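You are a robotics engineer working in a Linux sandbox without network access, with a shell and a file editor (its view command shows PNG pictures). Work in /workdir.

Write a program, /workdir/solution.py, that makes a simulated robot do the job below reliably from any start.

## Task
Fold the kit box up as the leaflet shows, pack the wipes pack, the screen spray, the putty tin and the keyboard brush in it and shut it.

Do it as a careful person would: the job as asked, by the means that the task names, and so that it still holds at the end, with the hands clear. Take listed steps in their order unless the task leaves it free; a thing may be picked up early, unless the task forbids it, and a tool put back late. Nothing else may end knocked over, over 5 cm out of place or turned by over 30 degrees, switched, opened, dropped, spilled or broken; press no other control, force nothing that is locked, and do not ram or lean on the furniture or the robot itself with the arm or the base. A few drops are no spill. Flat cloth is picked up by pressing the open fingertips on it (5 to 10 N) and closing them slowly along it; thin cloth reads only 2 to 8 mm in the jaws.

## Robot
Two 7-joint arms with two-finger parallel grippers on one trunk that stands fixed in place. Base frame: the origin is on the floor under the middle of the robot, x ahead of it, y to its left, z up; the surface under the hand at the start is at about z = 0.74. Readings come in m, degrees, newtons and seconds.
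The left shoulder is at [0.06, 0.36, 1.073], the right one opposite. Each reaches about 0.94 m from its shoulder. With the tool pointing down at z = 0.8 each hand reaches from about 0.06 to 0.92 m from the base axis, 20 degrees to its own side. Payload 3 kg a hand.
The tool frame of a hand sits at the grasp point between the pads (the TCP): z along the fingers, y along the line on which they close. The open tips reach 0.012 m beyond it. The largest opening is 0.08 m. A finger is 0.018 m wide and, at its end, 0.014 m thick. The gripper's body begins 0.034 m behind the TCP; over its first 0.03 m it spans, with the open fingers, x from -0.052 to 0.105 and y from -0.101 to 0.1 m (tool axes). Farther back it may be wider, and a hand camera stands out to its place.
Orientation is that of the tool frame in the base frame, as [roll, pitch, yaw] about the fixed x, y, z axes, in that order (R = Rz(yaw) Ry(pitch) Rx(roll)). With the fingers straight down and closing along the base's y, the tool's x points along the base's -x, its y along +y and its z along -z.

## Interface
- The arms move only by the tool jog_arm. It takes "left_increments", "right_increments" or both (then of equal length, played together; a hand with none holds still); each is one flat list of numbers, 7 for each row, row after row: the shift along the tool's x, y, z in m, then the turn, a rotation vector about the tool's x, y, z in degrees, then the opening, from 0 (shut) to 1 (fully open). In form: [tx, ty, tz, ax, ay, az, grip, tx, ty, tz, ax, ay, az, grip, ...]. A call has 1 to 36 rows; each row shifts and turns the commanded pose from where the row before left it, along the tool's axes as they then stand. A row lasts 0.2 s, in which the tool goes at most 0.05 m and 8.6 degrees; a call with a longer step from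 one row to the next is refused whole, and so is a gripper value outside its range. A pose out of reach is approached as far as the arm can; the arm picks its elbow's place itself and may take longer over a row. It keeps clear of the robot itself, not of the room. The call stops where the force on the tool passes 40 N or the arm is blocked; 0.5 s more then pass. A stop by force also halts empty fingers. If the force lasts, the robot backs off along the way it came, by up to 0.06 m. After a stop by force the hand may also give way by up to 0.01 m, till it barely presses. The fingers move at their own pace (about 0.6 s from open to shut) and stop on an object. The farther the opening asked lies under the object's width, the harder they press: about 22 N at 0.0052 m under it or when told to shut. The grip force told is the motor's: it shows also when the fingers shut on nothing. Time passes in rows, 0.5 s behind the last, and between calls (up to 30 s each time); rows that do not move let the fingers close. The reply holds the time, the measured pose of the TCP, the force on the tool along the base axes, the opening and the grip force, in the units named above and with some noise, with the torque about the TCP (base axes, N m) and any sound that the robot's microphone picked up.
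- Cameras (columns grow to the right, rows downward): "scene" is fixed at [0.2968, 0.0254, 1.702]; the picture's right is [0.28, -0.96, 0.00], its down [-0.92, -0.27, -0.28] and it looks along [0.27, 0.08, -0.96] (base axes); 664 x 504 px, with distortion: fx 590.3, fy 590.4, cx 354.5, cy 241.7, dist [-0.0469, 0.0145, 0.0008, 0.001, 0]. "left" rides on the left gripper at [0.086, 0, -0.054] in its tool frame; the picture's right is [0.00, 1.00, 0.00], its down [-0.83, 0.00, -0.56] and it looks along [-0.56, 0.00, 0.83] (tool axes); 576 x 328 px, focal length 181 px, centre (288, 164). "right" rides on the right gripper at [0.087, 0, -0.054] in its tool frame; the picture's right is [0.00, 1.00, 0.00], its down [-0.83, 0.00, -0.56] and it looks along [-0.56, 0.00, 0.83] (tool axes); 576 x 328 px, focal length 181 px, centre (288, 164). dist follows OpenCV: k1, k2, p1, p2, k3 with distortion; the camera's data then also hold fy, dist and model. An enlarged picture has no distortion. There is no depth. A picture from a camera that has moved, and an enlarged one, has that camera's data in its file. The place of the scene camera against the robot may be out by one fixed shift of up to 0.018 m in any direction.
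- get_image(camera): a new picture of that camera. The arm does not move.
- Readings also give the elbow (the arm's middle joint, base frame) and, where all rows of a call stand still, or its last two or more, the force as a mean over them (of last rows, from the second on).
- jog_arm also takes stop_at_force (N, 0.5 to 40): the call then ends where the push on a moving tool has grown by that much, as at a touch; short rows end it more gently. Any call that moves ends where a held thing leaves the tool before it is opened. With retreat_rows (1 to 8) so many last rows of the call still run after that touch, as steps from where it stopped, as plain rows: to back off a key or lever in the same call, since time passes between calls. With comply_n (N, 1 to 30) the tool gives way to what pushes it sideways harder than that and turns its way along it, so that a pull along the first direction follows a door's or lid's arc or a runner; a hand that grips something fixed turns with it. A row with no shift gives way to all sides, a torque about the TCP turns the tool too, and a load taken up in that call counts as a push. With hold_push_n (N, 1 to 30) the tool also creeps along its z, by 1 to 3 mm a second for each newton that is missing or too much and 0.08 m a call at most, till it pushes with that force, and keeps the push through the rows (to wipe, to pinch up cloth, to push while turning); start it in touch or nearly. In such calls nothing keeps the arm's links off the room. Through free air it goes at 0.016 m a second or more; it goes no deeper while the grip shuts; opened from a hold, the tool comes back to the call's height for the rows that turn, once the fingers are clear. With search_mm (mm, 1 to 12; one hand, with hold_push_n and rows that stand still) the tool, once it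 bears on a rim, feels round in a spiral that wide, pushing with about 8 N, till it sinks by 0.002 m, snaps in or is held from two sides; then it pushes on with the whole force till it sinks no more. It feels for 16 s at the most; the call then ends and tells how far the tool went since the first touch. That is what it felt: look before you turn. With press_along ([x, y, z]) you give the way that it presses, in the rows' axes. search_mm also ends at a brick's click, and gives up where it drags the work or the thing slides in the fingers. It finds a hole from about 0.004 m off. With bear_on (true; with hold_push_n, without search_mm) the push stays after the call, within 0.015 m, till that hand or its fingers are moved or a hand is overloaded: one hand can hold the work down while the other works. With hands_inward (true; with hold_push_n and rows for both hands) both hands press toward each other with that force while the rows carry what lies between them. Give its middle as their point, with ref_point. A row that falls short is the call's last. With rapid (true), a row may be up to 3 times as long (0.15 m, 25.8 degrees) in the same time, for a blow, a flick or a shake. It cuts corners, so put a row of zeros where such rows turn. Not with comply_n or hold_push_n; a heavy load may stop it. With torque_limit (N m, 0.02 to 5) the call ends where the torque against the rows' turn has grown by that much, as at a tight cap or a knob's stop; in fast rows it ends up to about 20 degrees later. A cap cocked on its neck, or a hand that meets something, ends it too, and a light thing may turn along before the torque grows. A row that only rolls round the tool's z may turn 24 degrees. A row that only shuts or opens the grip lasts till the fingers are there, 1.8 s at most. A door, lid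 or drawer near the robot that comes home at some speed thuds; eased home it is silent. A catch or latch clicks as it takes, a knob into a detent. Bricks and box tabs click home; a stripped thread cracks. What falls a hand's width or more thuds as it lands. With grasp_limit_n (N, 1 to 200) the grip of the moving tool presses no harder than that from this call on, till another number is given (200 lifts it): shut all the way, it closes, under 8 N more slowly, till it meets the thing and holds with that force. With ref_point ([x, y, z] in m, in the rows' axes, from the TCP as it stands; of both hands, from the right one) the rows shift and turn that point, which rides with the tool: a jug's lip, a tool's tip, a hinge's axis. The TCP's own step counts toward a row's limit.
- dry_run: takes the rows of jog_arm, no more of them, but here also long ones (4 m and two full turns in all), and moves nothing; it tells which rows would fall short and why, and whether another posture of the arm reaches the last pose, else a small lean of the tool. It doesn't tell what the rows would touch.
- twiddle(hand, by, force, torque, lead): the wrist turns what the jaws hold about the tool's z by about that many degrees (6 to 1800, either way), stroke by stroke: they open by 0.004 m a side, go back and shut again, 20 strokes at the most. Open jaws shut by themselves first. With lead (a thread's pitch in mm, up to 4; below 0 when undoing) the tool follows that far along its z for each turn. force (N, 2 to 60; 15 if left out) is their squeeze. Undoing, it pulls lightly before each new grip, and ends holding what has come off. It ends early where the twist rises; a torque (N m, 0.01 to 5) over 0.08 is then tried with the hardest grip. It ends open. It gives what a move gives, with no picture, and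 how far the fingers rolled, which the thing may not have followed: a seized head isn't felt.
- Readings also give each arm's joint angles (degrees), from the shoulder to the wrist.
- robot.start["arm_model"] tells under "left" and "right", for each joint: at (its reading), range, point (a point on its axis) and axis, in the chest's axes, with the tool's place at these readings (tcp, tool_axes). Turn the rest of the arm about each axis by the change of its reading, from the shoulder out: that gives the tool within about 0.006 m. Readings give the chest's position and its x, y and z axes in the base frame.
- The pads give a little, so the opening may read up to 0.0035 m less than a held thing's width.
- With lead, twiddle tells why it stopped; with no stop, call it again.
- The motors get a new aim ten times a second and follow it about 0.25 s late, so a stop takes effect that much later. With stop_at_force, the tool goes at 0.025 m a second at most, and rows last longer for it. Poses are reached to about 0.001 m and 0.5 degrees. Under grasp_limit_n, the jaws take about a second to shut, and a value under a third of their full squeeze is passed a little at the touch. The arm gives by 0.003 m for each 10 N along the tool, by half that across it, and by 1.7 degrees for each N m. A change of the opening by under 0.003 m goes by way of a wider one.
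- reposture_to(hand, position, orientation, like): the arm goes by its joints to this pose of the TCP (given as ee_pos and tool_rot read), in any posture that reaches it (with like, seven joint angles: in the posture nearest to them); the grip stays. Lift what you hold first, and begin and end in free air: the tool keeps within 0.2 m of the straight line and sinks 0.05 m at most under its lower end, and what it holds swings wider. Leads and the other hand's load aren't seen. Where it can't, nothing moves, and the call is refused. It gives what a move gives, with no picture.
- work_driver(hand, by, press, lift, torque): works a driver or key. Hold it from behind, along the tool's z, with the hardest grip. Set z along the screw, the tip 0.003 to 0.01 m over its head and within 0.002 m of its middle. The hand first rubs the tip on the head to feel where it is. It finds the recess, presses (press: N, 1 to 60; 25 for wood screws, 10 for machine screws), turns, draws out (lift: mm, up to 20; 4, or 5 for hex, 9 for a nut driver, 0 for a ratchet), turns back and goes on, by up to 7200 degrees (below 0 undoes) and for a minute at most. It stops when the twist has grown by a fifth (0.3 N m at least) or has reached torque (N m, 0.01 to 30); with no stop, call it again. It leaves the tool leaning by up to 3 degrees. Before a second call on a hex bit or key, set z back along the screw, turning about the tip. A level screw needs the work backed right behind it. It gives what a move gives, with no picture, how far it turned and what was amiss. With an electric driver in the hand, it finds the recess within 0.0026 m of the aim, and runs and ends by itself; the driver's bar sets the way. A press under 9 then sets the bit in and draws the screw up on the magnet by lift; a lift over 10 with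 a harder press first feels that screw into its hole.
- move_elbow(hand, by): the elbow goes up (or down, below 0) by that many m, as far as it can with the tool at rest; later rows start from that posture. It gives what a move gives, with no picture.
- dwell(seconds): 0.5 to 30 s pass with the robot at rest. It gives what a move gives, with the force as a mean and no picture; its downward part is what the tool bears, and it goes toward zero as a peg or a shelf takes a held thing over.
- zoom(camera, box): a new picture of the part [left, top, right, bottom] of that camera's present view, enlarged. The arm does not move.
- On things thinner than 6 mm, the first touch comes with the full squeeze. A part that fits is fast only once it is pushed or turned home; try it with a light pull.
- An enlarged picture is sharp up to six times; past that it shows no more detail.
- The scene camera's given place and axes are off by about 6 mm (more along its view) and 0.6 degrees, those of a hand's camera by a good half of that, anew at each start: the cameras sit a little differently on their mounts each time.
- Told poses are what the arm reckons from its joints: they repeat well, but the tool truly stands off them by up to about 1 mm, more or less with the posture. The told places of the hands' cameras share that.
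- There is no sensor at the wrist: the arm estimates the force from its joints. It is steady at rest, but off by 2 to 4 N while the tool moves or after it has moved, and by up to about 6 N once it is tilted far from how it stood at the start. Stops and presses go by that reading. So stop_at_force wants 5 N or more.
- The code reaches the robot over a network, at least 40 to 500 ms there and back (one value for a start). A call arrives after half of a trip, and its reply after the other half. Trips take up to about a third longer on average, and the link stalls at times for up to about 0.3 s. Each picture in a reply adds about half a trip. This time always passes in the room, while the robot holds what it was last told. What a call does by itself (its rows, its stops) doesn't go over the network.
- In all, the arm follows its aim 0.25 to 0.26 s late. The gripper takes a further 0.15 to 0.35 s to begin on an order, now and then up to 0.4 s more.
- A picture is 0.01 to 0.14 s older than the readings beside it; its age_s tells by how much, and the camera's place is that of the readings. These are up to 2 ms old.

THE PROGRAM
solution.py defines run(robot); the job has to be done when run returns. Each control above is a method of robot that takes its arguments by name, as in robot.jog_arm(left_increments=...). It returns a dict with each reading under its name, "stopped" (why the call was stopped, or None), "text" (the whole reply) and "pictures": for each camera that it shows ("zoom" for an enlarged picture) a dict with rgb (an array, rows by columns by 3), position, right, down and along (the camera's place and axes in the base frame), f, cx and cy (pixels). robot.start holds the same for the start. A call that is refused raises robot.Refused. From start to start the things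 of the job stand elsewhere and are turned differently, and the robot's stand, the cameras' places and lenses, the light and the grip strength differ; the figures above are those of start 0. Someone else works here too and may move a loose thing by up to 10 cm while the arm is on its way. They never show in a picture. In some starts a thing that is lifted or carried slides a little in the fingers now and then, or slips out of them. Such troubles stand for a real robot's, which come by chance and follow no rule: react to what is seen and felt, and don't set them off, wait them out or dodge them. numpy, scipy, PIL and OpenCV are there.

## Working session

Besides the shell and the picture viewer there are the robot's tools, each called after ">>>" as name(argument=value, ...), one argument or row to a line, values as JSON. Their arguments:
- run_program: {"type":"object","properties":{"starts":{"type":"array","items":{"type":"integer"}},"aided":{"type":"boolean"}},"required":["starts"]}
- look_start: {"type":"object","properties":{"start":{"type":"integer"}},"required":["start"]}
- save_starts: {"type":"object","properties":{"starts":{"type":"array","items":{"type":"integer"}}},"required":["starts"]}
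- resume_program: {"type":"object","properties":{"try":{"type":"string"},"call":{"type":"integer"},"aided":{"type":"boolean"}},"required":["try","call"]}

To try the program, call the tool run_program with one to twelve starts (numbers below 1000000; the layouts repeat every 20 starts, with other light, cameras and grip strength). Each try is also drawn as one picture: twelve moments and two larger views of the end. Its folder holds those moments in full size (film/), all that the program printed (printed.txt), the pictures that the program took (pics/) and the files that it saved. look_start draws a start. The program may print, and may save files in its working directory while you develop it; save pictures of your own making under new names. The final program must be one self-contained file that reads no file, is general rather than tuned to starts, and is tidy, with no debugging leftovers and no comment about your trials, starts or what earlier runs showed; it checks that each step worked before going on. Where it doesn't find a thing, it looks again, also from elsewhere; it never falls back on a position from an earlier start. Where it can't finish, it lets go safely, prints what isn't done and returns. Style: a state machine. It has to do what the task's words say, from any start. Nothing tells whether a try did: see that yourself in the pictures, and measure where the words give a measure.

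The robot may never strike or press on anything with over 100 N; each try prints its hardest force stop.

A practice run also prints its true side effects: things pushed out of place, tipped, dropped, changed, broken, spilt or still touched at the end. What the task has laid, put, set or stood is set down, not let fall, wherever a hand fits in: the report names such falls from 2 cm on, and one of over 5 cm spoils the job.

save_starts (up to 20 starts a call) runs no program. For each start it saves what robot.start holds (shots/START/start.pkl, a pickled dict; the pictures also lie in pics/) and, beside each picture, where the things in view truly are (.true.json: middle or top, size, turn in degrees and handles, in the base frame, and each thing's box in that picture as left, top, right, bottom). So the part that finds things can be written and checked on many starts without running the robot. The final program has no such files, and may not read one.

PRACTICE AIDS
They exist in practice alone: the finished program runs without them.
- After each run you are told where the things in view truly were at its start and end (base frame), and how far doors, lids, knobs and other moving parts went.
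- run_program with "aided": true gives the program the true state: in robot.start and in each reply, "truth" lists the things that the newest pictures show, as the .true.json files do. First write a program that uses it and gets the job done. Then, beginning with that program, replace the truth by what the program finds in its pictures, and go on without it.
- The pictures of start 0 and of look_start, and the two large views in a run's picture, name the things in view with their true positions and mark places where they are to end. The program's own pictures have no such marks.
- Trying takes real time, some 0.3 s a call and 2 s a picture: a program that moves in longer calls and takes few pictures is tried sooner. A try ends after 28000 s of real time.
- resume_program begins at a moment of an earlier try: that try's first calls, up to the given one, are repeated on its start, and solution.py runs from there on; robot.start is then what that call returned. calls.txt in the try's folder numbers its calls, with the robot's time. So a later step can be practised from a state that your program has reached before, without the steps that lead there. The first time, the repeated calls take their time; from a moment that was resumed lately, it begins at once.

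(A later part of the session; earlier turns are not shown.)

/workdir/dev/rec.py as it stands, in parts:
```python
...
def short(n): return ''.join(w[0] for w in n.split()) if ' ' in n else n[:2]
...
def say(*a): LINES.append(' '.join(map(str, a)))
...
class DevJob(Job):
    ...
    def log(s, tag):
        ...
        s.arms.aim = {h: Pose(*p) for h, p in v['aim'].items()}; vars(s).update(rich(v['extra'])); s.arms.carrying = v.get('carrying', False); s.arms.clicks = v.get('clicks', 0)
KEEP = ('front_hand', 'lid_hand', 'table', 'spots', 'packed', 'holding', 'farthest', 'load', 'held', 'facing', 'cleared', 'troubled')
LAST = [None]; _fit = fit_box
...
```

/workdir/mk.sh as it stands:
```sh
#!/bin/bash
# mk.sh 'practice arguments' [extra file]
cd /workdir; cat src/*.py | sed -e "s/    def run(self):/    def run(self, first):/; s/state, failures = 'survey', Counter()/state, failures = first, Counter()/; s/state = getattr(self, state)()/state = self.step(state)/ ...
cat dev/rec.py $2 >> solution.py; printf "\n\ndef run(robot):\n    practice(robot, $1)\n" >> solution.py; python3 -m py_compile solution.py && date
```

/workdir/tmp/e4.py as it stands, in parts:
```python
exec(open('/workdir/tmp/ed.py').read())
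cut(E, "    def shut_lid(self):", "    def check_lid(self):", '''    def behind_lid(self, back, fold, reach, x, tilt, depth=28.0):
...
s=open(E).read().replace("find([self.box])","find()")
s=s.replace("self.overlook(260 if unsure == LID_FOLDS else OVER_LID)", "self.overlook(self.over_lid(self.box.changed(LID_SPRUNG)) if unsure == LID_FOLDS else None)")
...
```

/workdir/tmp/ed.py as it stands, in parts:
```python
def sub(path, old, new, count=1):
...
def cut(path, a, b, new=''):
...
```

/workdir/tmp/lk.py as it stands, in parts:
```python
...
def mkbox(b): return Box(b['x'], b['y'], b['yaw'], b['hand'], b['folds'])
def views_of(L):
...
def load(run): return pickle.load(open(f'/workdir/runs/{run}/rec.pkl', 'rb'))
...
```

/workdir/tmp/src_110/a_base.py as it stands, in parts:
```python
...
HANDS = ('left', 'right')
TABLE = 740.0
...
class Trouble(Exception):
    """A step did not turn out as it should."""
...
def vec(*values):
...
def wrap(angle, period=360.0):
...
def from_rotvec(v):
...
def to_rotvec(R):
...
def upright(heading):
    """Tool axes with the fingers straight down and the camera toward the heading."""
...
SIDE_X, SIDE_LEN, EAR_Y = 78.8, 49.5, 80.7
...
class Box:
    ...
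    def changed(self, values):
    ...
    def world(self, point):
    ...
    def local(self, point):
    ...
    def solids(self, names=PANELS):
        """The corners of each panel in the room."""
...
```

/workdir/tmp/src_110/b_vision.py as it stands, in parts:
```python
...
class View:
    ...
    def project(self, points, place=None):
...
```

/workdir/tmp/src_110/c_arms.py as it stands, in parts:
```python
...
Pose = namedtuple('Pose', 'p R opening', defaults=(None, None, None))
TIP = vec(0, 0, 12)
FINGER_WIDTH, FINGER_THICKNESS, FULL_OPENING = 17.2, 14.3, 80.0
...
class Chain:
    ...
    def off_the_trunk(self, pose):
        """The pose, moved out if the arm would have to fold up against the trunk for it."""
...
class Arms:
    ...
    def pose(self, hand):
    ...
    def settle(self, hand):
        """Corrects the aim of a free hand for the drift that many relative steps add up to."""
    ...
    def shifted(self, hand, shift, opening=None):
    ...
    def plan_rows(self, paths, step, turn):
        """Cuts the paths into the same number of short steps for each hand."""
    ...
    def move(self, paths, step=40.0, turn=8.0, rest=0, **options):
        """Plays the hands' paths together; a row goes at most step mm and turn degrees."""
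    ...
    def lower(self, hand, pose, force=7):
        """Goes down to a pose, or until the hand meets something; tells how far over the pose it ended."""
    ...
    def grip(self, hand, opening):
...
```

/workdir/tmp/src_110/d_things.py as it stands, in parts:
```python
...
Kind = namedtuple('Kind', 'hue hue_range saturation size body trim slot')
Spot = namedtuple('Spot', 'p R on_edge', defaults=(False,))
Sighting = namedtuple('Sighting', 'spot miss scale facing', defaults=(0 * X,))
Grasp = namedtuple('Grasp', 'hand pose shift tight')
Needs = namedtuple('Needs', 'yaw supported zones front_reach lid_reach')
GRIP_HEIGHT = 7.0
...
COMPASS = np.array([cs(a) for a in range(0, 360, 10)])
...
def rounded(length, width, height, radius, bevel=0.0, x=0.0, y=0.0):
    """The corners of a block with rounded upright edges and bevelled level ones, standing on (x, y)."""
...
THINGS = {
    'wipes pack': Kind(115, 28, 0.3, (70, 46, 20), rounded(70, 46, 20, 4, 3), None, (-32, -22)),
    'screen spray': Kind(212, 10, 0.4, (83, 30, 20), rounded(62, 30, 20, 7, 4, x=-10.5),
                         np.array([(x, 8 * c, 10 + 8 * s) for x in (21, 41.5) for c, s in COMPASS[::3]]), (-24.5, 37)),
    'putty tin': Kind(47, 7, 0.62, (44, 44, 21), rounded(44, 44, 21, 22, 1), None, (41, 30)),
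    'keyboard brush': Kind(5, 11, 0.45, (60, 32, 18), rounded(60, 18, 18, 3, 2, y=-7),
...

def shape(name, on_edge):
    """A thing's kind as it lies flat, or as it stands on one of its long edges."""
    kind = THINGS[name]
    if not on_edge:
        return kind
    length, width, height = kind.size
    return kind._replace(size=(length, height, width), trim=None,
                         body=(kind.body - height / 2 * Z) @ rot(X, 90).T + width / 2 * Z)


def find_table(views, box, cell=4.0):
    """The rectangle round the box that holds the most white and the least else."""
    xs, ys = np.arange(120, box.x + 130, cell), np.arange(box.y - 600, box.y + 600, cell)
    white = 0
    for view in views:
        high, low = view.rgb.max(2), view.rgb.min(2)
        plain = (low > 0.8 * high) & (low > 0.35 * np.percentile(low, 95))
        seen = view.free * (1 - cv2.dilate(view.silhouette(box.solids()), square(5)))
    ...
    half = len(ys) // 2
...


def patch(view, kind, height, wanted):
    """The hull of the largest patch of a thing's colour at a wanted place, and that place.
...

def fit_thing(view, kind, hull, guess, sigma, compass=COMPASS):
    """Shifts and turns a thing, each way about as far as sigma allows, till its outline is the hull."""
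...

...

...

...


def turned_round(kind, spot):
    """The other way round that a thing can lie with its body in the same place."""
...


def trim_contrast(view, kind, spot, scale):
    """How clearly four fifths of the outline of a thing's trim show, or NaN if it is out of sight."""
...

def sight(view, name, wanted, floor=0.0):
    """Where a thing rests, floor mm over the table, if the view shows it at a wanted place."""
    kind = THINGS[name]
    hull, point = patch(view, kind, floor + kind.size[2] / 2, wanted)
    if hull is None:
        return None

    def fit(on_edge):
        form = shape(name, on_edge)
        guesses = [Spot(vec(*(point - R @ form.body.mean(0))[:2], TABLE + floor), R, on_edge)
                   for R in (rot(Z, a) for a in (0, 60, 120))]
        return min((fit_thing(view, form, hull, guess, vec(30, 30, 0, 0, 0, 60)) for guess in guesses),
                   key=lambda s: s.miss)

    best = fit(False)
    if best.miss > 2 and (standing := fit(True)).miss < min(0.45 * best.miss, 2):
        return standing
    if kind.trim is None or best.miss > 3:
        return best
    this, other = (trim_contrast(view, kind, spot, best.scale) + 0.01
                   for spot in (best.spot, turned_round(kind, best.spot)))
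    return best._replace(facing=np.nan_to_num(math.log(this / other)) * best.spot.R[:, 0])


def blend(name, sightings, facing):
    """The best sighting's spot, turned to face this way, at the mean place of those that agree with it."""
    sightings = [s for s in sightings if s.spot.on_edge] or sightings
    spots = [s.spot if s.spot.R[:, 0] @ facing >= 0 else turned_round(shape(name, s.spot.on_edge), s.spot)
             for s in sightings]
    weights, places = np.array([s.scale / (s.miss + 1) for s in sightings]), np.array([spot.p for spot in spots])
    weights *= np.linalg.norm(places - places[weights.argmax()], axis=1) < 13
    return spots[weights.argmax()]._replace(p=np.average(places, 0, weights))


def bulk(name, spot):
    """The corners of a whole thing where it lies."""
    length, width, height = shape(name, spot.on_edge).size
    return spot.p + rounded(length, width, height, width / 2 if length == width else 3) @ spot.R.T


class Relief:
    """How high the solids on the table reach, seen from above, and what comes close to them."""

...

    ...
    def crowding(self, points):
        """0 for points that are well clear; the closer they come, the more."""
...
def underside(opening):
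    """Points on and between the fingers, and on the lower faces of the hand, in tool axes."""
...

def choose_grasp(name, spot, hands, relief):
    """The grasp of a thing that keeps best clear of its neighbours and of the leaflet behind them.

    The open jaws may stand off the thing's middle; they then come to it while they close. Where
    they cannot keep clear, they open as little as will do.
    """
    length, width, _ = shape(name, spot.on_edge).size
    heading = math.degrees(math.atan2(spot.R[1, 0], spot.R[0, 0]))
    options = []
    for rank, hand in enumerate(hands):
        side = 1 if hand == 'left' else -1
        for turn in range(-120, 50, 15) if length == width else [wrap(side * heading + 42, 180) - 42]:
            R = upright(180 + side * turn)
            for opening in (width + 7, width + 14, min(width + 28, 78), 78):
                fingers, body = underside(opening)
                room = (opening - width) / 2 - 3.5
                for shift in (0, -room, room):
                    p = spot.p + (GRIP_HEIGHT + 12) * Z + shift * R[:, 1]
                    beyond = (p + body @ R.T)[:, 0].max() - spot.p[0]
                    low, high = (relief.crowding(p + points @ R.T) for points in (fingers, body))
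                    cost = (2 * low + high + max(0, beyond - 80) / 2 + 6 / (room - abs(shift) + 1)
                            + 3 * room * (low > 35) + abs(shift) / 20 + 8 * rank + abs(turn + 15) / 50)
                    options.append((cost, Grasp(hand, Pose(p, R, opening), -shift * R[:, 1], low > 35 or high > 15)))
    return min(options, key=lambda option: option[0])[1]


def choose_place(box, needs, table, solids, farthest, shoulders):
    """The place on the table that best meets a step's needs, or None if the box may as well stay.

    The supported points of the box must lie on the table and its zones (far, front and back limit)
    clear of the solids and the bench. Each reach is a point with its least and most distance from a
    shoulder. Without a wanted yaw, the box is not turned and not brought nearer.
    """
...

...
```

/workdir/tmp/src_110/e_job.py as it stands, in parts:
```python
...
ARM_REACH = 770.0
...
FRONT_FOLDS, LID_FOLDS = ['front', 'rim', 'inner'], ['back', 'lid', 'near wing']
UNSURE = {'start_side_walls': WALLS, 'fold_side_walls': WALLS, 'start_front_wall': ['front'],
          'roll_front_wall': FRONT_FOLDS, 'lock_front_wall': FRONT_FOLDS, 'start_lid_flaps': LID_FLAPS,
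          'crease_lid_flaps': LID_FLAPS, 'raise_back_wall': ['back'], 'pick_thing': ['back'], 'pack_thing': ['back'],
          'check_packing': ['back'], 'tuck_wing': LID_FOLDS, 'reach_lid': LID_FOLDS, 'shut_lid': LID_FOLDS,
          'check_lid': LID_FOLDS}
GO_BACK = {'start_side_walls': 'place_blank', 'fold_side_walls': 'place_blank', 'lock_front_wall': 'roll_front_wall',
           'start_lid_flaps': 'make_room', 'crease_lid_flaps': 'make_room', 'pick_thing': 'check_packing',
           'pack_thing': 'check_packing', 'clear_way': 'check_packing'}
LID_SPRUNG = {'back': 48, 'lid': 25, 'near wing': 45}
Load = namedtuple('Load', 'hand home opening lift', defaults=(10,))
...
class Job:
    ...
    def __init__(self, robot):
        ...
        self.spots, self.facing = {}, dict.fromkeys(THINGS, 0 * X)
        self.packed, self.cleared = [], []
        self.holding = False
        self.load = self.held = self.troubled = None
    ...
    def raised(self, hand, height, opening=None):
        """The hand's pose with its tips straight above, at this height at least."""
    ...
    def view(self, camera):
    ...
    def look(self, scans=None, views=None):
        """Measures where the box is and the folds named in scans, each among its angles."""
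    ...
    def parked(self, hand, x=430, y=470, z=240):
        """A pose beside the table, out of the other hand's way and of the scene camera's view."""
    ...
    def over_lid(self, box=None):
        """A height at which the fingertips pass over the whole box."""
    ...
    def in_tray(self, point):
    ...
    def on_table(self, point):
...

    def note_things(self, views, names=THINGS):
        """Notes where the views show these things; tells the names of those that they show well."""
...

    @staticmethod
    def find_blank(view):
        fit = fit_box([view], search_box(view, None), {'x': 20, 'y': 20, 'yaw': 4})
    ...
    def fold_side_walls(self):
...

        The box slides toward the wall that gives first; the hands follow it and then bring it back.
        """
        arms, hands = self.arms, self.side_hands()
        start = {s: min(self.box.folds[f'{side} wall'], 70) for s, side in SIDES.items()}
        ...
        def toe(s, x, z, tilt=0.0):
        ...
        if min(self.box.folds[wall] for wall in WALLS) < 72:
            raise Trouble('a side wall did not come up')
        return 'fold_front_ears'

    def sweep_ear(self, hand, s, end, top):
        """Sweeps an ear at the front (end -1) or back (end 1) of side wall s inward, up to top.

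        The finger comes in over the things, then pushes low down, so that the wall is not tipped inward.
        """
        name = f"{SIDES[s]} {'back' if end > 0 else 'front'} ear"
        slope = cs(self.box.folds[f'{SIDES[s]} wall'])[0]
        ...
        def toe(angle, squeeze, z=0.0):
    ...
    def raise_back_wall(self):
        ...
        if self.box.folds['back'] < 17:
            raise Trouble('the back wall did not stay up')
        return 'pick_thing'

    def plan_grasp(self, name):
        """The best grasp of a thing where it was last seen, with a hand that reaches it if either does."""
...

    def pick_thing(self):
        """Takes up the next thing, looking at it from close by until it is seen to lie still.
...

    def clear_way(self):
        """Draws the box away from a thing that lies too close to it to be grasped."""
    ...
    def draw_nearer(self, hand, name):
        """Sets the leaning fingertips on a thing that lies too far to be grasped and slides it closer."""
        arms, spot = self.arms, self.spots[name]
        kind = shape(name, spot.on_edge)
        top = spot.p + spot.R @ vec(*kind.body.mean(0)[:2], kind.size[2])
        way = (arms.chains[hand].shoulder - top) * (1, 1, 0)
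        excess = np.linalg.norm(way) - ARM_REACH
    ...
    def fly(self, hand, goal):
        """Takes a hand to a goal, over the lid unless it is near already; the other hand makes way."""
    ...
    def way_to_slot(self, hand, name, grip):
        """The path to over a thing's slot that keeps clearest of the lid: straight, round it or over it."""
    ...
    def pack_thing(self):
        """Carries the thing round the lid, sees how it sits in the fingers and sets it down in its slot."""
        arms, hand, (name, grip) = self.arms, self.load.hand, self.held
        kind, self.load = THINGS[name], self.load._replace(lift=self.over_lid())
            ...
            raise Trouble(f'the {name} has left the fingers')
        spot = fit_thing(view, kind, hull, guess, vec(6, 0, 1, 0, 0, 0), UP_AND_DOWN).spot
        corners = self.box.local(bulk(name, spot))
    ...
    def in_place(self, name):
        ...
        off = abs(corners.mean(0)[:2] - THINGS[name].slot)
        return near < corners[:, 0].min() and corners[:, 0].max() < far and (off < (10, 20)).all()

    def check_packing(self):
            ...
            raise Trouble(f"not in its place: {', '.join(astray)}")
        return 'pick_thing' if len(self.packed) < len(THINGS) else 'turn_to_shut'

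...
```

```bash
cd /workdir && python - <<'EOF'
exec(open('/workdir/tmp/ed.py').read())
# ---- things
sub(D, "Spot = namedtuple('Spot', 'p R on_edge', defaults=(False,))", "Spot = namedtuple('Spot', 'p R flat', defaults=(True,))")
sub(D, "Grasp = namedtuple('Grasp', 'hand pose shift tight')", "Grasp = namedtuple('Grasp', 'hand pose shift width tight')")
cut(D, "def shape(name, on_edge):", "def find_table(")
cut(D, "def fit_thing(", "def turned_round(", '''def fit_thing(kind, outlines, guess, sigma, compass=COMPASS):
    """Shifts and turns a thing, each way about as far as sigma allows, till it fills its hull in each view."""
    def gauge(view, hull):
        reach, place = (hull @ compass.T).max(0) + 0.5, view.place()
        scale = view.focal[0] / max((guess.p - place[0]) @ place[1][:, 2], 30)
        return scale, lambda corners: ((view.project(corners, place) @ compass.T).max(0) - reach) / scale

    def spot(change):
        return guess._replace(p=guess.p + guess.R @ (sigma * change)[:3], R=guess.R @ from_rotvec((sigma * change)[3:]))

    def misses(change):
        p, R, _ = spot(change)
        return np.concatenate([measure(p + kind.body @ R.T) for measure in gauges])

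    scales, gauges = zip(*(gauge(*outline) for outline in outlines))
    change = least_squares(lambda c: np.r_[misses(c), c], np.zeros(6), loss='soft_l1', max_nfev=30).x
    return Sighting(spot(change), float(np.sqrt(np.mean(misses(change) ** 2))), max(scales))


''')
cut(D, "def sight(view, name", "class Relief:", '''def sight(view, name, wanted, floor=0.0):
    """Where a thing lies flat, floor mm over the table, if the view shows it at a wanted place."""
    kind = THINGS[name]
    hull, point = patch(view, kind, floor + kind.size[2] / 2, wanted)
    if hull is None:
        return None
    guesses = [Spot(vec(*(point - R @ kind.body.mean(0))[:2], TABLE + floor), R)
               for R in (rot(Z, a) for a in (0, 60, 120))]
    best = min((fit_thing(kind, [(view, hull)], guess, vec(30, 30, 0, 0, 0, 60)) for guess in guesses),
               key=lambda s: s.miss)
    if kind.trim is None or best.miss > 3:
        return best
    this, other = (trim_contrast(view, kind, spot, best.scale) + 0.01
                   for spot in (best.spot, turned_round(kind, best.spot)))
    return best._replace(facing=np.nan_to_num(math.log(this / other)) * best.spot.R[:, 0])


def make_out(name, views, near):
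    """How a thing lies, stands or leans, if at least two of the views show it near a point."""
    kind = THINGS[name]
    patches = [(view, *patch(view, kind, 20, lambda point: np.linalg.norm(point - near) < 90)) for view in views]
    outlines = [(view, hull) for view, hull, _ in patches if hull is not None]
    if len(outlines) < 2:
        return None
    middle = np.mean([point for _, hull, point in patches if hull is not None], 0)
    turns = [rot(Z, yaw) @ rot(axis, tilt) for yaw in range(0, 180, 45) for axis in (X, Y) for tilt in (-30, 30, 90)]
    return min((fit_thing(kind, outlines, Spot(middle - R @ kind.body.mean(0), R, False), vec(30, 30, 30, 60, 60, 60))
                for R in turns), key=lambda s: s.miss).spot


def blend(name, sightings, facing):
    """The best sighting's spot, turned to face this way, at the mean place of those that agree with it."""
    spots = [s.spot if s.spot.R[:, 0] @ facing >= 0 else turned_round(THINGS[name], s.spot) for s in sightings]
    weights, places = np.array([s.scale / (s.miss + 1) for s in sightings]), np.array([spot.p for spot in spots])
    weights *= np.linalg.norm(places - places[weights.argmax()], axis=1) < 13
    return spots[weights.argmax()]._replace(p=np.average(places, 0, weights))


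def body_of(name, spot):
    return spot.p + THINGS[name].body @ spot.R.T


def bulk(name, spot):
    """The corners of a whole thing where it is; unless it lies flat, with its trim on either side."""
    length, width, height = THINGS[name].size
    block = rounded(length, width, height, width / 2 if length == width else 3)
    spots = [spot] if spot.flat else [spot, turned_round(THINGS[name], spot)]
    return np.concatenate([p + block @ R.T for p, R, _ in spots])


''')
cut(D, "def choose_grasp(", "def choose_place(", '''def choose_grasp(name, spot, hands, relief):
    """The grasp of a thing that keeps best clear of its neighbours and of the leaflet behind them.

    The open jaws may stand off the thing's middle; they then come to it while they close. Where
    they cannot keep clear, they open as little as will do. A thing that does not lie flat is
    taken any way round, the narrower the better.
    """
    length, width, _ = THINGS[name].size
    heading = math.degrees(math.atan2(spot.R[1, 0], spot.R[0, 0]))
    corners, middle, options = bulk(name, spot), spot.p + (GRIP_HEIGHT + 12) * Z, []
    if not spot.flat:
        middle = corners.mean(0) + max(9, np.ptp(corners[:, 2]) / 2 - 28) * Z
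    for rank, hand in enumerate(hands):
        side = 1 if hand == 'left' else -1
        for turn in [wrap(side * heading + 42, 180) - 42] if spot.flat and length > width else range(-120, 50, 15):
            R = upright(180 + side * turn)
            span = width if spot.flat else np.ptp(corners @ R[:, 1])
            for opening in np.minimum(span + vec(7, 14, 28, 78), 78) if span <= 71 else ():
                fingers, body = underside(opening)
                room = (opening - span) / 2 - 3.5
                for shift in (0, -room, room):
                    p = middle + shift * R[:, 1]
                    beyond = (p + body @ R.T)[:, 0].max() - middle[0]
                    low, high = (relief.crowding(p + points @ R.T) for points in (fingers, body))
                    cost = (2 * low + high + span + max(0, beyond - 80) / 2 + 6 / (room - abs(shift) + 1)
                            + 3 * room * (low > 35) + abs(shift) / 20 + 8 * rank + abs(turn + 15) / 50)
                    grasp = Grasp(hand, Pose(p, R, opening), -shift * R[:, 1], span, low > 35 or high > 15)
                    options.append((cost, grasp))
    return min(options, key=lambda option: option[0])[1]


''')
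# ---- job
sub(E, "        self.packed, self.cleared = [], []\n", "        self.packed, self.cleared, self.chosen = [], [], []\n")
sub(E, """'raise_back_wall': ['back'], 'pick_thing': ['back'], 'pack_thing': ['back'],
          'check_packing': ['back'], 'tuck_wing': LID_FOLDS, 'reach_lid': LID_FOLDS, 'shut_lid': LID_FOLDS,
          'check_lid': LID_FOLDS}""", """'raise_back_wall': ['back'], **dict.fromkeys(PACKING, ['back']),
          **dict.fromkeys(('tuck_wing', 'reach_lid', 'shut_lid', 'check_lid'), LID_FOLDS)}""")
sub(E, """'crease_lid_flaps': 'make_room', 'pick_thing': 'check_packing',
           'pack_thing': 'check_packing', 'clear_way': 'check_packing'}""", """'crease_lid_flaps': 'make_room', **dict.fromkeys(PACKING, 'check_packing')}""")
sub(E, "UNSURE = {", "PACKING = ('choose_thing', 'inspect_thing', 'pick_thing', 'clear_way', 'lay_flat', 'pack_thing', 'check_packing')\nUNSURE = {")
cut(E, "    def note_things(", "    @staticmethod\n    def find_blank(", '''    def note_things(self, views, names=THINGS, glimpses=None):
        """Notes where the views show these things lying flat and tells their names; glimpses gets the other sights."""
        seen = []
        for name in names:
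            sightings = [s for s in (self.sight(view, name) for view in views) if s]
            if good := [s for s in sightings if s.miss < 3]:
                self.facing[name] = 0.7 * self.facing[name] + sum(s.facing for s in good)
                self.spots[name] = blend(name, good, self.facing[name])
                seen.append(name)
            elif glimpses and name in glimpses:
                glimpses[name] += sightings
        return seen

    def find_things(self, names):
        """Looks for these things, from other places too; one that never shows flat is put where it showed best."""
        arms, missing = self.arms, {name: [] for name in names}
        for station in (None, (470, 240), (180, 220), (330, 200)):
            if missing and station:
                y, z = station
                arms.move({hand: [self.raised(hand, self.over_lid()), self.parked(hand, self.box.x + 20, y, z)]
                           for hand in HANDS})
            if missing:
                for name in self.note_things([self.view(camera) for camera in self.cameras], THINGS, missing):
                    missing.pop(name, None)
        for name, glimpses in missing.items():
            if not glimpses:
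                raise Trouble(f'the {name} is not in view')
            self.spots[name] = min(glimpses, key=lambda s: s.miss).spot._replace(flat=False)

''')
sub(E, """            raise Trouble('a side wall did not come up')
        return""", """            raise Trouble('a side wall did not come up')
        slid = before.local(self.box.origin)[0]
        if slid > 20:
            arms.move({hands[1]: [toe(1, 95, 75), toe(1, 95, 27)]}, step=20)
            arms.move({hands[1]: [toe(1, SIDE_X - slid, 27)]}, step=6, rest=1)
            arms.move({hands[1]: [toe(1, 100 - slid, 75)]}, step=20)
            self.box = self.box.changed(dict(zip('xy', self.box.world(-slid * X))))
            self.look()
        return""")
sub(E, """        The box slides toward the wall that gives first; the hands follow it and then bring it back.
""", """        The box slides toward the wall that gives first; the hands follow it and then bring it back.
        If it stays out among the things, it is pushed back by its far wall.
""")
sub(E, """            raise Trouble('the back wall did not stay up')
        return 'pick_thing'""", """            raise Trouble('the back wall did not stay up')
        return 'choose_thing'""")
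cut(E, "    def pick_thing(self):", "    def clear_way(self):", '''    def choose_thing(self):
        """Finds the next thing; one that is hemmed in even after the box was drawn away waits for its neighbours."""
        name = min((name for name in THINGS if name not in self.packed),
                   key=lambda name: name in self.cleared and self.plan_grasp(name).tight)
        self.find_things([name])
        self.chosen.append(name)
        return 'pick_thing' if self.spots[name].flat and self.chosen.count(name) == 1 else 'inspect_thing'

    def inspect_thing(self):
        """Looks down on a doubtful thing from three sides, to tell whether it lies flat, stands or leans."""
        name, views = self.chosen[-1], []
        place = body_of(name, self.spots[name]).mean(0)
        hand = min(HANDS, key=lambda hand: self.reach(hand, place))
        chain = self.arms.chains[hand]
        over = place + max(0, 1 - 700 / self.reach(hand, place)) * (chain.shoulder - place)
        over[2] = TABLE + self.over_lid() + TIP[2]
        for turn in (45, -35, -115):
            self.fly(hand, chain.off_the_trunk(Pose(over, upright(180 + chain.side * turn), FULL_OPENING)))
            views.append(self.view(hand))
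        spot = make_out(name, views, place)
        if spot is None:
            raise Trouble(f'the {name} is not where it was seen')
        if body_of(name, spot)[:, 2].max() > TABLE + THINGS[name].size[2] + 10 or not self.note_things(views, [name]):
            self.spots[name] = spot
        return 'pick_thing'

    def pick_thing(self):
        """Takes up the chosen thing, looking at it from close by until it is seen to lie still."""
        arms, name = self.arms, self.chosen[-1]
        for _ in range(6):
            spot, (hand, pose, shift, width, tight) = self.spots[name], self.plan_grasp(name)
            if self.reach(hand, spot.p) > ARM_REACH:
                self.draw_nearer(hand, name)
                continue
            if tight and self.cleared.count(name) < 2 and not self.in_tray(pose.p):
                self.cleared.append(name)
                return 'clear_way'
            hover = pose._replace(p=pose.p + 55 * Z)
            if np.linalg.norm(arms.aim[hand].p - hover.p) < 6 and abs(to_rotvec(arms.aim[hand].R.T @ pose.R)[2]) < 20:
                break
            self.fly(hand, hover)
            loose = [other for other, there in self.spots.items() if there.flat and not self.in_tray(there.p)]
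            if name in loose and name not in self.note_things([self.view(hand)], loose):
                if self.chosen.count(name) == 1:
                    return 'choose_thing'
        else:
            raise Trouble(f'the {name} does not lie still')
        arms.settle(hand)
        free = 20 if self.chosen.count(name) == 1 and not self.in_tray(spot.p) else 50
        arms.move({hand: [hover, pose._replace(p=pose.p + free * Z)]}, step=20)
        if arms.lower(hand, pose) > 4:
            raise Trouble(f'a finger landed on something beside the {name}')
        self.load = Load(hand, Pose(pose.p + shift, pose.R, 0), width + 6)
        arms.move({hand: [arms.shifted(hand, shift, width + 7)]}, step=6, rest=1)
        arms.grip(hand, 0)
        arms.carrying, self.facing[name] = True, 0 * X
        arms.move({hand: [self.raised(hand, pose.p[2] - TABLE + 6)]}, step=10, rest=1)
        if arms.opening(hand) < 12:
            raise Trouble(f'the {name} is not in the fingers')
        if not spot.flat or abs(arms.opening(hand) - width + 2) > 6:
            return 'lay_flat'
        lying = pose.R.T @ spot.R
        squared = rot(Z, -wrap(math.degrees(math.atan2(lying[1, 0], lying[0, 0])), 180)) @ lying
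        self.held = Spot(pose.R.T @ (spot.p - pose.p - shift) * (1, 0, 1), squared)
        return 'pack_thing'

    def free_place(self, hand, name):
        """The pose, low over the table and short of the leaflet, that has the most room round the hand."""
        relief, R = self.relief(name), self.arms.aim[hand].R
        rings = [radius * np.c_[COMPASS, 0 * COMPASS[:, 0]] - (GRIP_HEIGHT + 12) * Z for radius in (0, 25, 45, 65)]

        def cost(p):
            return (sum(relief.crowding(p + points) for points in [*rings, underside(FULL_OPENING)[1] @ R.T])
                    + 30 * sum(not self.on_table(point) for point in p + rings[-1])
                    + 3 * max(0, p[0] - self.farthest - 70) + 3 * max(0, abs(self.reach(hand, p) - 560) - 160))

        grid = [(x, y, GRIP_HEIGHT + 12) for x in range(-40, 221, 20) for y in range(-220, 141, 20)]
        return Pose(min(self.box.world(grid), key=cost), R)

    def lay_flat(self):
        """Sets a thing that stood or leant down on a free place, and pushes it over if it is held by its faces."""
        arms, name, (hand, home, *_) = self.arms, self.chosen[-1], self.load
        (_, width, thickness), place = THINGS[name].size, self.free_place(hand, name)
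        self.load = Load(hand, home, min(arms.opening(hand) + 12, FULL_OPENING), self.over_lid())
        arms.move({hand: [self.raised(hand, self.over_lid())]}, step=20)
        self.fly(hand, place._replace(p=vec(*place.p[:2], home.p[2] + 30)))
        rise = place.p[2] + arms.lower(hand, place) - home.p[2]
        upended = arms.opening(hand) < thickness + 3
        arms.grip(hand, self.load.opening)
        self.load, arms.carrying = None, False
        if upended:
            top = self.raised(hand, max(width, body_of(name, self.spots[name])[:, 2].max() + rise - TABLE) - 8)
            arms.move({hand: [top, top._replace(p=top.p + 38 * place.R[:, 1])]}, step=5, stop_at_force=10)
        raise Trouble(f'the {name} did not lie flat and was set aside')

''')
sub(E, """        kind = shape(name, spot.on_edge)
        top = spot.p + spot.R @ vec(*kind.body.mean(0)[:2], kind.size[2])
""", """        top = vec(*body_of(name, spot).mean(0)[:2], body_of(name, spot)[:, 2].max())
""")
sub(E, "arms, hand, (name, grip) = self.arms, self.load.hand, self.held", "arms, hand, name, grip = self.arms, self.load.hand, self.chosen[-1], self.held")
sub(E, "spot = fit_thing(view, kind, hull, guess,", "spot = fit_thing(kind, [(view, hull)], guess,")
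sub(E, "        return near < corners[:, 0].min() and corners[:, 0].max() < far and (off < (10, 20)).all()",
 "        between = near < corners[:, 0].min() and corners[:, 0].max() < far\n        return self.spots[name].flat and between and (off < (10, 20)).all()")
sub(E, "return 'pick_thing' if len(self.packed)", "return 'choose_thing' if len(self.packed)")
sub(R, "'cleared', 'troubled')", "'cleared', 'troubled', 'chosen')")
EOF
grep -n "on_edge\|shape(" src/*.py; cat src/*.py > tmp/s.py; python -m pyflakes tmp/s.py 2>/dev/null; awk 'length>120{print FILENAME":"FNR}' src/*.py; sed -n 1,30p tmp/lk.py; grep -n "^def vec" -A3 src/a_base.py
```

```text
src/b_vision.py:42:        pixels = self.raw[::3, ::3].reshape(-1, 3) + 1
src/b_vision.py:108:                solids.append((centres[[0, -1], None] + cube * radius).reshape(-1, 3))
src/b_vision.py:172:        mounts = dict(zip(cameras, values[len(names):].reshape(-1, 6)))
src/b_vision.py:193:        for camera, mount in zip(cameras, state[len(names):].reshape(-1, 6)):
src/d_things.py:178:        cuts = (high[:, None] + shares[..., None] * (low - high[:, None])).reshape(-1, 3)
"""lk.py RUN look_index [redo]: draws the stored looks"""
import pickle, sys, time, glob
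exec(''.join(open(f).read() for f in sorted(glob.glob('/workdir/src/*.py'))))
np.set_printoptions(precision=1, suppress=True, linewidth=200)
def draw(view, box, k=2, matches=True, crop=True):
    im = cv2.resize(np.clip(view.rgb[..., ::-1] * (0.6 + 0.4 * view.free[..., None]), 0, 255).astype('u1'), None, fx=k, fy=k, interpolation=cv2.INTER_CUBIC)
    for c in box.solids():
        uv = (view.project(c) + 0.5) * k - 0.5
        cv2.polylines(im, [cv2.convexHull(np.int32(np.clip(uv, -4000, 4000) * 8))], True, (255, 255, 0), 1, cv2.LINE_AA, 3)
    return im
def mkbox(b): return Box(b['x'], b['y'], b['yaw'], b['hand'], b['folds'])
def views_of(L):
    out = []
    for name, geo, raw, free, T in L['seen']:
        cam = Camera(1, 1); vars(cam).update(L['cams'][name])
        v = View.__new__(View); vars(v).update(geo); v.camera = cam; v.raw = raw.astype(np.float32); v.shape = raw.shape[:2]; v.free = free.astype(np.float32); v.balance(); v.name = name; out.append(v)
    return out
def truth_of(L):
    T = {}
    for x in L['seen']: T.update(x[4] or {})
    return T
def load(run): return pickle.load(open(f'/workdir/runs/{run}/rec.pkl', 'rb'))
if __name__ == '__main__':
    R = load(sys.argv[1]); L = [l for l in R['looks'] if l['n'] == int(sys.argv[2])][0]
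    k = float(sys.argv[3]) if len(sys.argv) > 3 else 1.7
    cv2.imwrite('/workdir/tmp/a.png', np.vstack([draw(v, mkbox(L['after']), k) for v in views_of(L)]))
27:def vec(*values):
28-    return np.array(values, float)
29-
30-
```

```bash
cd /workdir && cat > tmp/x3.py <<'EOF'


class Drop(DevJob):
    SALT = 0
    def truth_of(s, name):
        return [(s.box.local(np.array(x['centre']) * 1000).round(), round(wrap(x['yaw'] - s.box.yaw, 180)), x['tilt']) for x in s.robot.truth if x['name'] == name]
    def inspect_thing(s):
        try: return super().inspect_thing()
        finally:
            name = s.chosen[-1]; sp = s.spots[name]; b = body_of(name, sp)
            say('TROUBLE-INSP', s.robot.n, short(name), 'flat' if sp.flat else 'ASKEW', s.box.local(b.mean(0)).round(), f'top{b[:, 2].max() - TABLE:.0f} tilt{math.degrees(math.acos(min(1, abs(sp.R[2, 2])))):.0f}', *s.truth_of(name))
    def pack_thing(s):
        arms, hand, name, grip = s.arms, s.load.hand, s.chosen[-1], s.held
        if not hasattr(s, 'rng'):
            s.rng = np.random.default_rng(int(abs(sum(s.robot.start['left_ee_pos']) * 1e4)) + s.SALT)
            s.drop = {list(THINGS)[i] for i in s.rng.choice(4, 3, replace=False)}
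        if name not in s.drop: return super().pack_thing()
        s.drop.remove(name); s.load = s.load._replace(lift=s.over_lid())
        poses = arms.plan_rows({hand: s.way_to_slot(hand, name, grip)}, 25, 8)[hand][1:]
        inside = [i for i, p in enumerate(poses) if (abs(s.box.local(p.p)[:2]) < (110, 110)).all()]
        i = int(s.rng.choice(inside[:-1] or inside)); w = THINGS[name].size[1] + 6
        arms.carrying = False
        arms.move({hand: poses[:i] + [p._replace(opening=w) for p in poses[i:i + 2]]}, step=25.1, rest=4)
        arms.grip(hand, 0); s.robot.get_image(camera=hand)
        say('TROUBLE-DROP', short(name), s.box.local(poses[i].p).round(), *s.truth_of(name))
        raise Trouble('dropped')
EOF
./mk.sh "tries=22, cls=Drop, stop='turn_to_shut'" tmp/x3.py && python - <<'EOF'
# offline check of make_out and the askew grasp on stored views
exec(open('/workdir/tmp/lk.py').read().split("if __name__")[0])
R = load('111_start122'); s = R['snaps']['end']; box = mkbox(s['box'])
L = dict(seen=[x for n, x, t in R['views'][-9:]], cams=s['cameras']); vs = views_of(L)
T = {}
for n, x, tr in R['views'][-9:]: T.update({t['name']: t for t in tr or []})
t = T['screen spray']; c = np.array(t['centre']) * 1000; t0 = time.time()
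sp = make_out('screen spray', [v for v in vs if v.name != 'scene'][-4:], c); b = body_of('screen spray', sp)
print(time.time() - t0, box.local(c), t['tilt'], box.local(b.mean(0)), b[:, 2].max() - TABLE, sp.R)
t0 = time.time(); g = choose_grasp('screen spray', sp, ['left', 'right'], Relief(box.solids())); print(time.time() - t0, g.hand, box.local(g.pose.p), g.pose.opening, g.width, g.tight)
EOF
```

```text
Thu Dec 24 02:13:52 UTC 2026
0.6752324104309082 [38.3 48.4 34. ] 38 [48.7 48.4 41.4] 66.62598825824955 [[ 0.8 -0.  -0.6]
 [ 0.   1.   0. ]
 [ 0.6 -0.   0.8]]
0.09407377243041992 left [48.7 48.4 54.8] 41.277090743569445 34.277090743569445 True
```

>>> run_program(
  starts=[161,171,162,165,166,167,170,172,153,156,158,159],
  aided=true,
)

```text
start 161: the program ran to its end; ended at 759 s after 472 calls; force stops 0; side effects: keyboard brush was let fall 2 cm into its place; picture: runs/113_start161/film.png
truly, at the start (base frame, m): kit box middle [0.563, 0.041, 0.741], turned -6.0 degrees; wipes pack middle [0.794, 0.116, 0.75], turned 81.0 degrees; kit box inside top [0.563, 0.043, 0.743], turned -6.0 degrees; screen spray middle [0.781, 0.29, 0.75], turned 24.0 degrees; putty tin middle [0.743, -0.104, 0.75], turned -140.0 degrees; keyboard brush middle [0.803, -0.006, 0.749], turned -148.0 degrees; kit box left lid wing middle [0.493, 0.265, 0.741], turned to 0.0 degrees (shut 90.0, open 0.0); kit box lid middle [0.586, 0.252, 0.741], turned to 0.0 degrees (shut 90.0, open 0.0); kit box left back ear middle [0.472, 0.16, 0.741], turned to 0.0 degrees (shut 90.0, open 0.0); kit box back wall middle [0.575, 0.149, 0.741], turned to -0.0 degrees (shut 90.0, open 0.0); kit box lid flap middle [0.596, 0.351, 0.741], turned to 0.0 degrees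 (shut 90.0, open 0.0); kit box right lid wing middle [0.679, 0.246, 0.741], turned to 0.0 degrees (shut 90.0, open 0.0); kit box inner wall middle [0.546, -0.122, 0.741], turned to 0.0 degrees (shut 90.0, open 0.0); kit box left side middle [0.46, 0.052, 0.741], turned to -0.0 degrees (shut 90.0, open 0.0); kit box right back ear middle [0.678, 0.138, 0.741], turned to 0.0 degrees (shut 90.0, open 0.0); folded teal t-shirt middle [0.614, -0.379, 0.769], turned -89.0 degrees
truly, at the end (base frame, m): kit box middle [0.512, -0.062, 0.741], turned 1.0 degrees; wipes pack middle [0.481, -0.087, 0.753], turned -180.0 degrees; kit box inside top [0.512, -0.061, 0.743], turned 1.0 degrees; screen spray middle [0.488, -0.026, 0.753], turned 91.0 degrees; putty tin middle [0.552, -0.032, 0.753], turned -147.0 degrees; keyboard brush middle [0.544, -0.105, 0.752], turned 44.0 degrees; kit box lid flap middle [0.508, 0.201, 0.841], turned to 97.8 degrees (shut 90.0, open 0.0); kit box lid middle [0.509, 0.139, 0.793], turned to -1.2 degrees (shut 90.0, open 0.0); kit box wall top middle [0.513, -0.143, 0.791], turned to 89.0 degrees (shut 90.0, open 0.0); kit box right lid wing middle [0.583, 0.136, 0.812], turned to 92.2 degrees (shut 90.0, open 0.0); kit box left lid wing middle [0.421, 0.136, 0.806], turned to 44.2 degrees (shut 90.0, open 0.0); kit box inner wall middle [0.513, -0.139, 0.766], turned to 90.1 degrees (shut 90.0, open 0.0); kit box front wall middle [0.513, -0.147, 0.766], turned to 89.4 degrees (shut 90.0, open 0.0); kit box right side middle [0.591, -0.061, 0.766], turned to 89.2 degrees (shut 90.0, open 0.0); kit box left side middle [0.432, -0.063, 0.766], turned to 89.5 degrees (shut 90.0, open 0.0); kit box back wall middle [0.51, 0.044, 0.752], turned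 to 24.4 degrees (shut 90.0, open 0.0)
truly, parts that move: kit box left lid wing turns from 90 (shut) to 0 (open) degrees: 0 at the start, 0 to 87.6 on the way, 44.2 at the end; kit box lid turns from 90 (shut) to 0 (open) degrees: 0 at the start, -3 to 13.4 on the way, -1.2 at the end; kit box left back ear turns from 90 (shut) to 0 (open) degrees: 0 at the start, -27.8 to 170.1 on the way, 85.3 at the end; kit box back wall turns from 90 (shut) to 0 (open) degrees: -0 at the start, -8.2 to 66.5 on the way, 24.4 at the end; kit box lid flap turns from 90 (shut) to 0 (open) degrees: 0 at the start, -0.1 to 172 on the way, 97.8 at the end; kit box right lid wing turns from 90 (shut) to 0 (open) degrees: 0 at the start, -0.1 to 172 on the way, 92.2 at the end; kit box inner wall turns from 90 (shut) to 0 (open) degrees: 0 at the start, 0 to 109.4 on the way, 90.1 at the end; kit box left side turns from 90 (shut) to 0 (open) degrees: -0 at the start, -0.1 to 148.1 on the way, 89.5 at the end
pack thing: dropped
pack thing: dropped
lay flat: the putty tin did not lie flat and was set aside
pack thing: dropped
TROUBLE-DROP wp [44. 33. 80.] (array([32., 34., 13.]), -31, 0)
TROUBLE pack_thing dropped
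TROUBLE-INSP 298 wp flat [35. 33. 13.] top23 tilt0 (array([32., 34., 13.]), -31, 0)
TROUBLE-DROP pt [104.   4.  80.] (array([103.,   5.,  10.]), 46, 0)
TROUBLE pack_thing dropped
TROUBLE-INSP 387 pt ASKEW [106.   5.  15.] top37 tilt41 (array([104.,   5.,  10.]), 46, 0)
TROUBLE lay_flat the putty tin did not lie flat and was set aside
TROUBLE-INSP 420 pt flat [179. -61.  10.] top21 tilt0 (array([177., -61.,  10.]), 46, 0)
TROUBLE-DROP kb [ 57. -23.  80.] (array([ 30., -42.,  12.]), 43, 180)
TROUBLE pack_thing dropped
su0 pb15 ssw15 fsw50 ffe65 sfw84 rfw101 lfw106 mr121 fbe137 slf156 clf204(gap17) rbw227 ct247 pt250 pt273! ts278 cp281 ct284 it287 pt298 pt305 cp313 ct316 pt319 pt328 cp336 ct339 pt342 pt351! ts356 cp359 ct362 it377 pt387 lf394! ts401 cp404 ct407 it410 pt420 pt428 cp436 ct439 pt442 pt461! ts466 cp469

start 171: the program ran to its end; ended at 849 s after 480 calls; force stops 0; side effects: kit wipes was dropped, not set down; kit spray was dropped, not set down; wipes pack was let fall 5 cm into its place; screen spray was let fall 6 cm into its place; picture: runs/113_start171/film.png
truly, at the start (base frame, m): kit box middle [0.533, -0.03, 0.741], turned 18.0 degrees; wipes pack middle [0.704, 0.113, 0.75], turned 79.0 degrees; kit box inside top [0.532, -0.028, 0.743], turned 18.0 degrees; screen spray middle [0.809, 0.251, 0.75], turned 80.0 degrees; putty tin middle [0.741, -0.087, 0.75], turned 48.0 degrees; keyboard brush middle [0.762, 0.021, 0.749], turned 140.0 degrees; kit box lid middle [0.468, 0.172, 0.741], turned to 0.0 degrees (shut 90.0, open 0.0); kit box lid flap middle [0.439, 0.266, 0.741], turned to 0.0 degrees (shut 90.0, open 0.0); kit box right lid wing middle [0.557, 0.204, 0.741], turned to 0.0 degrees (shut 90.0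, open 0.0); kit box left lid wing middle [0.378, 0.147, 0.741], turned to 0.0 degrees (shut 90.0, open 0.0); kit box left front ear middle [0.468, -0.166, 0.741], turned to -0.0 degrees (shut 90.0, open 0.0); kit box back wall middle [0.5, 0.074, 0.741], turned to -0.0 degrees (shut 90.0, open 0.0); kit box front wall middle [0.566, -0.134, 0.741], turned to -0.0 degrees (shut 90.0, open 0.0); kit box wall top middle [0.574, -0.16, 0.741], turned to -0.0 degrees (shut 90.0, open 0.0); kit box inner wall middle [0.583, -0.186, 0.741], turned to 0.0 degrees (shut 90.0, open 0.0); kit box right back ear middle [0.599, 0.104, 0.741], turned to 0.0 degrees (shut 90.0, open 0.0)
truly, at the end (base frame, m): kit box middle [0.486, -0.037, 0.741], turned -1.0 degrees; wipes pack middle [0.455, -0.057, 0.753], turned 179.0 degrees; kit box inside top [0.486, -0.035, 0.743], turned -1.0 degrees; screen spray middle [0.521, 0.009, 0.753], turned 88.0 degrees; putty tin middle [0.741, -0.087, 0.75], turned 48.0 degrees; keyboard brush middle [0.762, 0.021, 0.749], turned 140.0 degrees; kit box right back ear middle [0.539, 0.043, 0.766], turned to 87.9 degrees (shut 90.0, open 0.0); kit box right side middle [0.564, -0.039, 0.766], turned to 90.9 degrees (shut 90.0, open 0.0); kit box right lid wing middle [0.564, 0.158, 0.812], turned to 92.7 degrees (shut 90.0, open 0.0); kit box left back ear middle [0.436, 0.045, 0.766], turned to 90.0 degrees (shut 90.0, open 0.0); kit box wall top middle [0.484, -0.118, 0.791], turned to 88.4 degrees (shut 90.0, open 0.0); kit box back wall middle [0.488, 0.069, 0.752], turned to 24.5 degrees (shut 90.0, open 0.0); kit box lid middle [0.491, 0.164, 0.793], turned to -1.1 degrees (shut 90.0, open 0.0); kit box inner wall middle [0.484, -0.114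, 0.767], turned to 90.8 degrees (shut 90.0, open 0.0); kit box left side middle [0.406, -0.035, 0.766], turned to 89.2 degrees (shut 90.0, open 0.0); kit box front wall middle [0.484, -0.121, 0.766], turned to 89.4 degrees (shut 90.0, open 0.0)
truly, parts that move: kit box lid turns from 90 (shut) to 0 (open) degrees: 0 at the start, -3.1 to 9.6 on the way, -1.1 at the end; kit box lid flap turns from 90 (shut) to 0 (open) degrees: 0 at the start, -0.1 to 172 on the way, 98.1 at the end; kit box right lid wing turns from 90 (shut) to 0 (open) degrees: 0 at the start, -0.1 to 172 on the way, 92.7 at the end; kit box left lid wing turns from 90 (shut) to 0 (open) degrees: 0 at the start, 0 to 92 on the way, 46.8 at the end; kit box left front ear turns from 90 (shut) to 0 (open) degrees: -0 at the start, -43.5 to 141.3 on the way, 89.6 at the end; kit box back wall turns from 90 (shut) to 0 (open) degrees: -0 at the start, -6.9 to 66.3 on the way, 24.5 at the end; kit box front wall turns from 90 (shut) to 0 (open) degrees: -0 at the start, -0 to 90.5 on the way, 89.4 at the end; kit box wall top turns from 90 (shut) to 0 (open) degrees: -0 at the start, -0 to 96.8 on the way, 88.4 at the end
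pack thing: dropped
lay flat: the wipes pack did not lie flat and was set aside
pack thing: dropped
pick thing: a finger landed on something beside the screen spray
pick thing: a finger landed on something beside the screen spray
pick thing: a finger landed on something beside the screen spray
pick thing: a finger landed on something beside the screen spray
pick thing: a finger landed on something beside the screen spray
not done: pick thing and the steps after it
TROUBLE-DROP wp [-13.  -8.  80.] (array([-12.,  -9.,  13.]), -7, 0)
TROUBLE pack_thing dropped
TROUBLE-INSP 286 wp ASKEW [-13.  -7.  16.] top34 tilt21 (array([-12.,  -9.,  13.]), -8, 0)
TROUBLE lay_flat the wipes pack did not lie flat and was set aside
TROUBLE-INSP 319 wp flat [ 161. -119.   10.] top20 tilt0 (array([ 161., -121.,   10.]), -9, 0)
TROUBLE-DROP ss [41. 46. 80.] (array([35., 46., 13.]), 89, 0)
TROUBLE pack_thing dropped
TROUBLE-INSP 374 ss ASKEW [45. 47. 16.] top31 tilt33 (array([35., 46., 13.]), 89, 0)
TROUBLE pick_thing a finger landed on something beside the screen spray
TROUBLE-INSP 399 ss ASKEW [46. 46. 16.] top31 tilt32 (array([35., 46., 13.]), 90, 0)
TROUBLE pick_thing a finger landed on something beside the screen spray
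TROUBLE-INSP 424 ss ASKEW [46. 46. 15.] top31 tilt31 (array([35., 46., 13.]), 90, 0)
TROUBLE pick_thing a finger landed on something beside the screen spray
TROUBLE-INSP 449 ss ASKEW [46. 47. 16.] top30 tilt32 (array([35., 46., 13.]), 90, 0)
TROUBLE pick_thing a finger landed on something beside the screen spray
TROUBLE-INSP 474 ss ASKEW [46. 46. 15.] top31 tilt31 (array([35., 46., 13.]), 90, 0)
TROUBLE pick_thing a finger landed on something beside the screen spray
su0 pb15 ssw15 fsw53 ffe67 sfw85 rfw102 lfw107 mr122 fbe138 slf157 clf206(gap17) rbw230 ct249 pt252 pt261! ts266 cp269 ct272 it275 pt286 lf293! ts300 cp303 ct306 it309 pt319 pt327 cp335 ct338 pt341 pt350! ts355 cp358 ct361 it364 pt374! ts380 cp383 ct386 it389 pt399! ts405 cp408 ct411 it414 pt424! ts430 cp433 ct436 it439 pt449! ts455 cp458 ct461 it464 pt474!

start 162: the program ran to its end; ended at 900 s after 465 calls; force stops 0; side effects: none; picture: runs/113_start162/film.png
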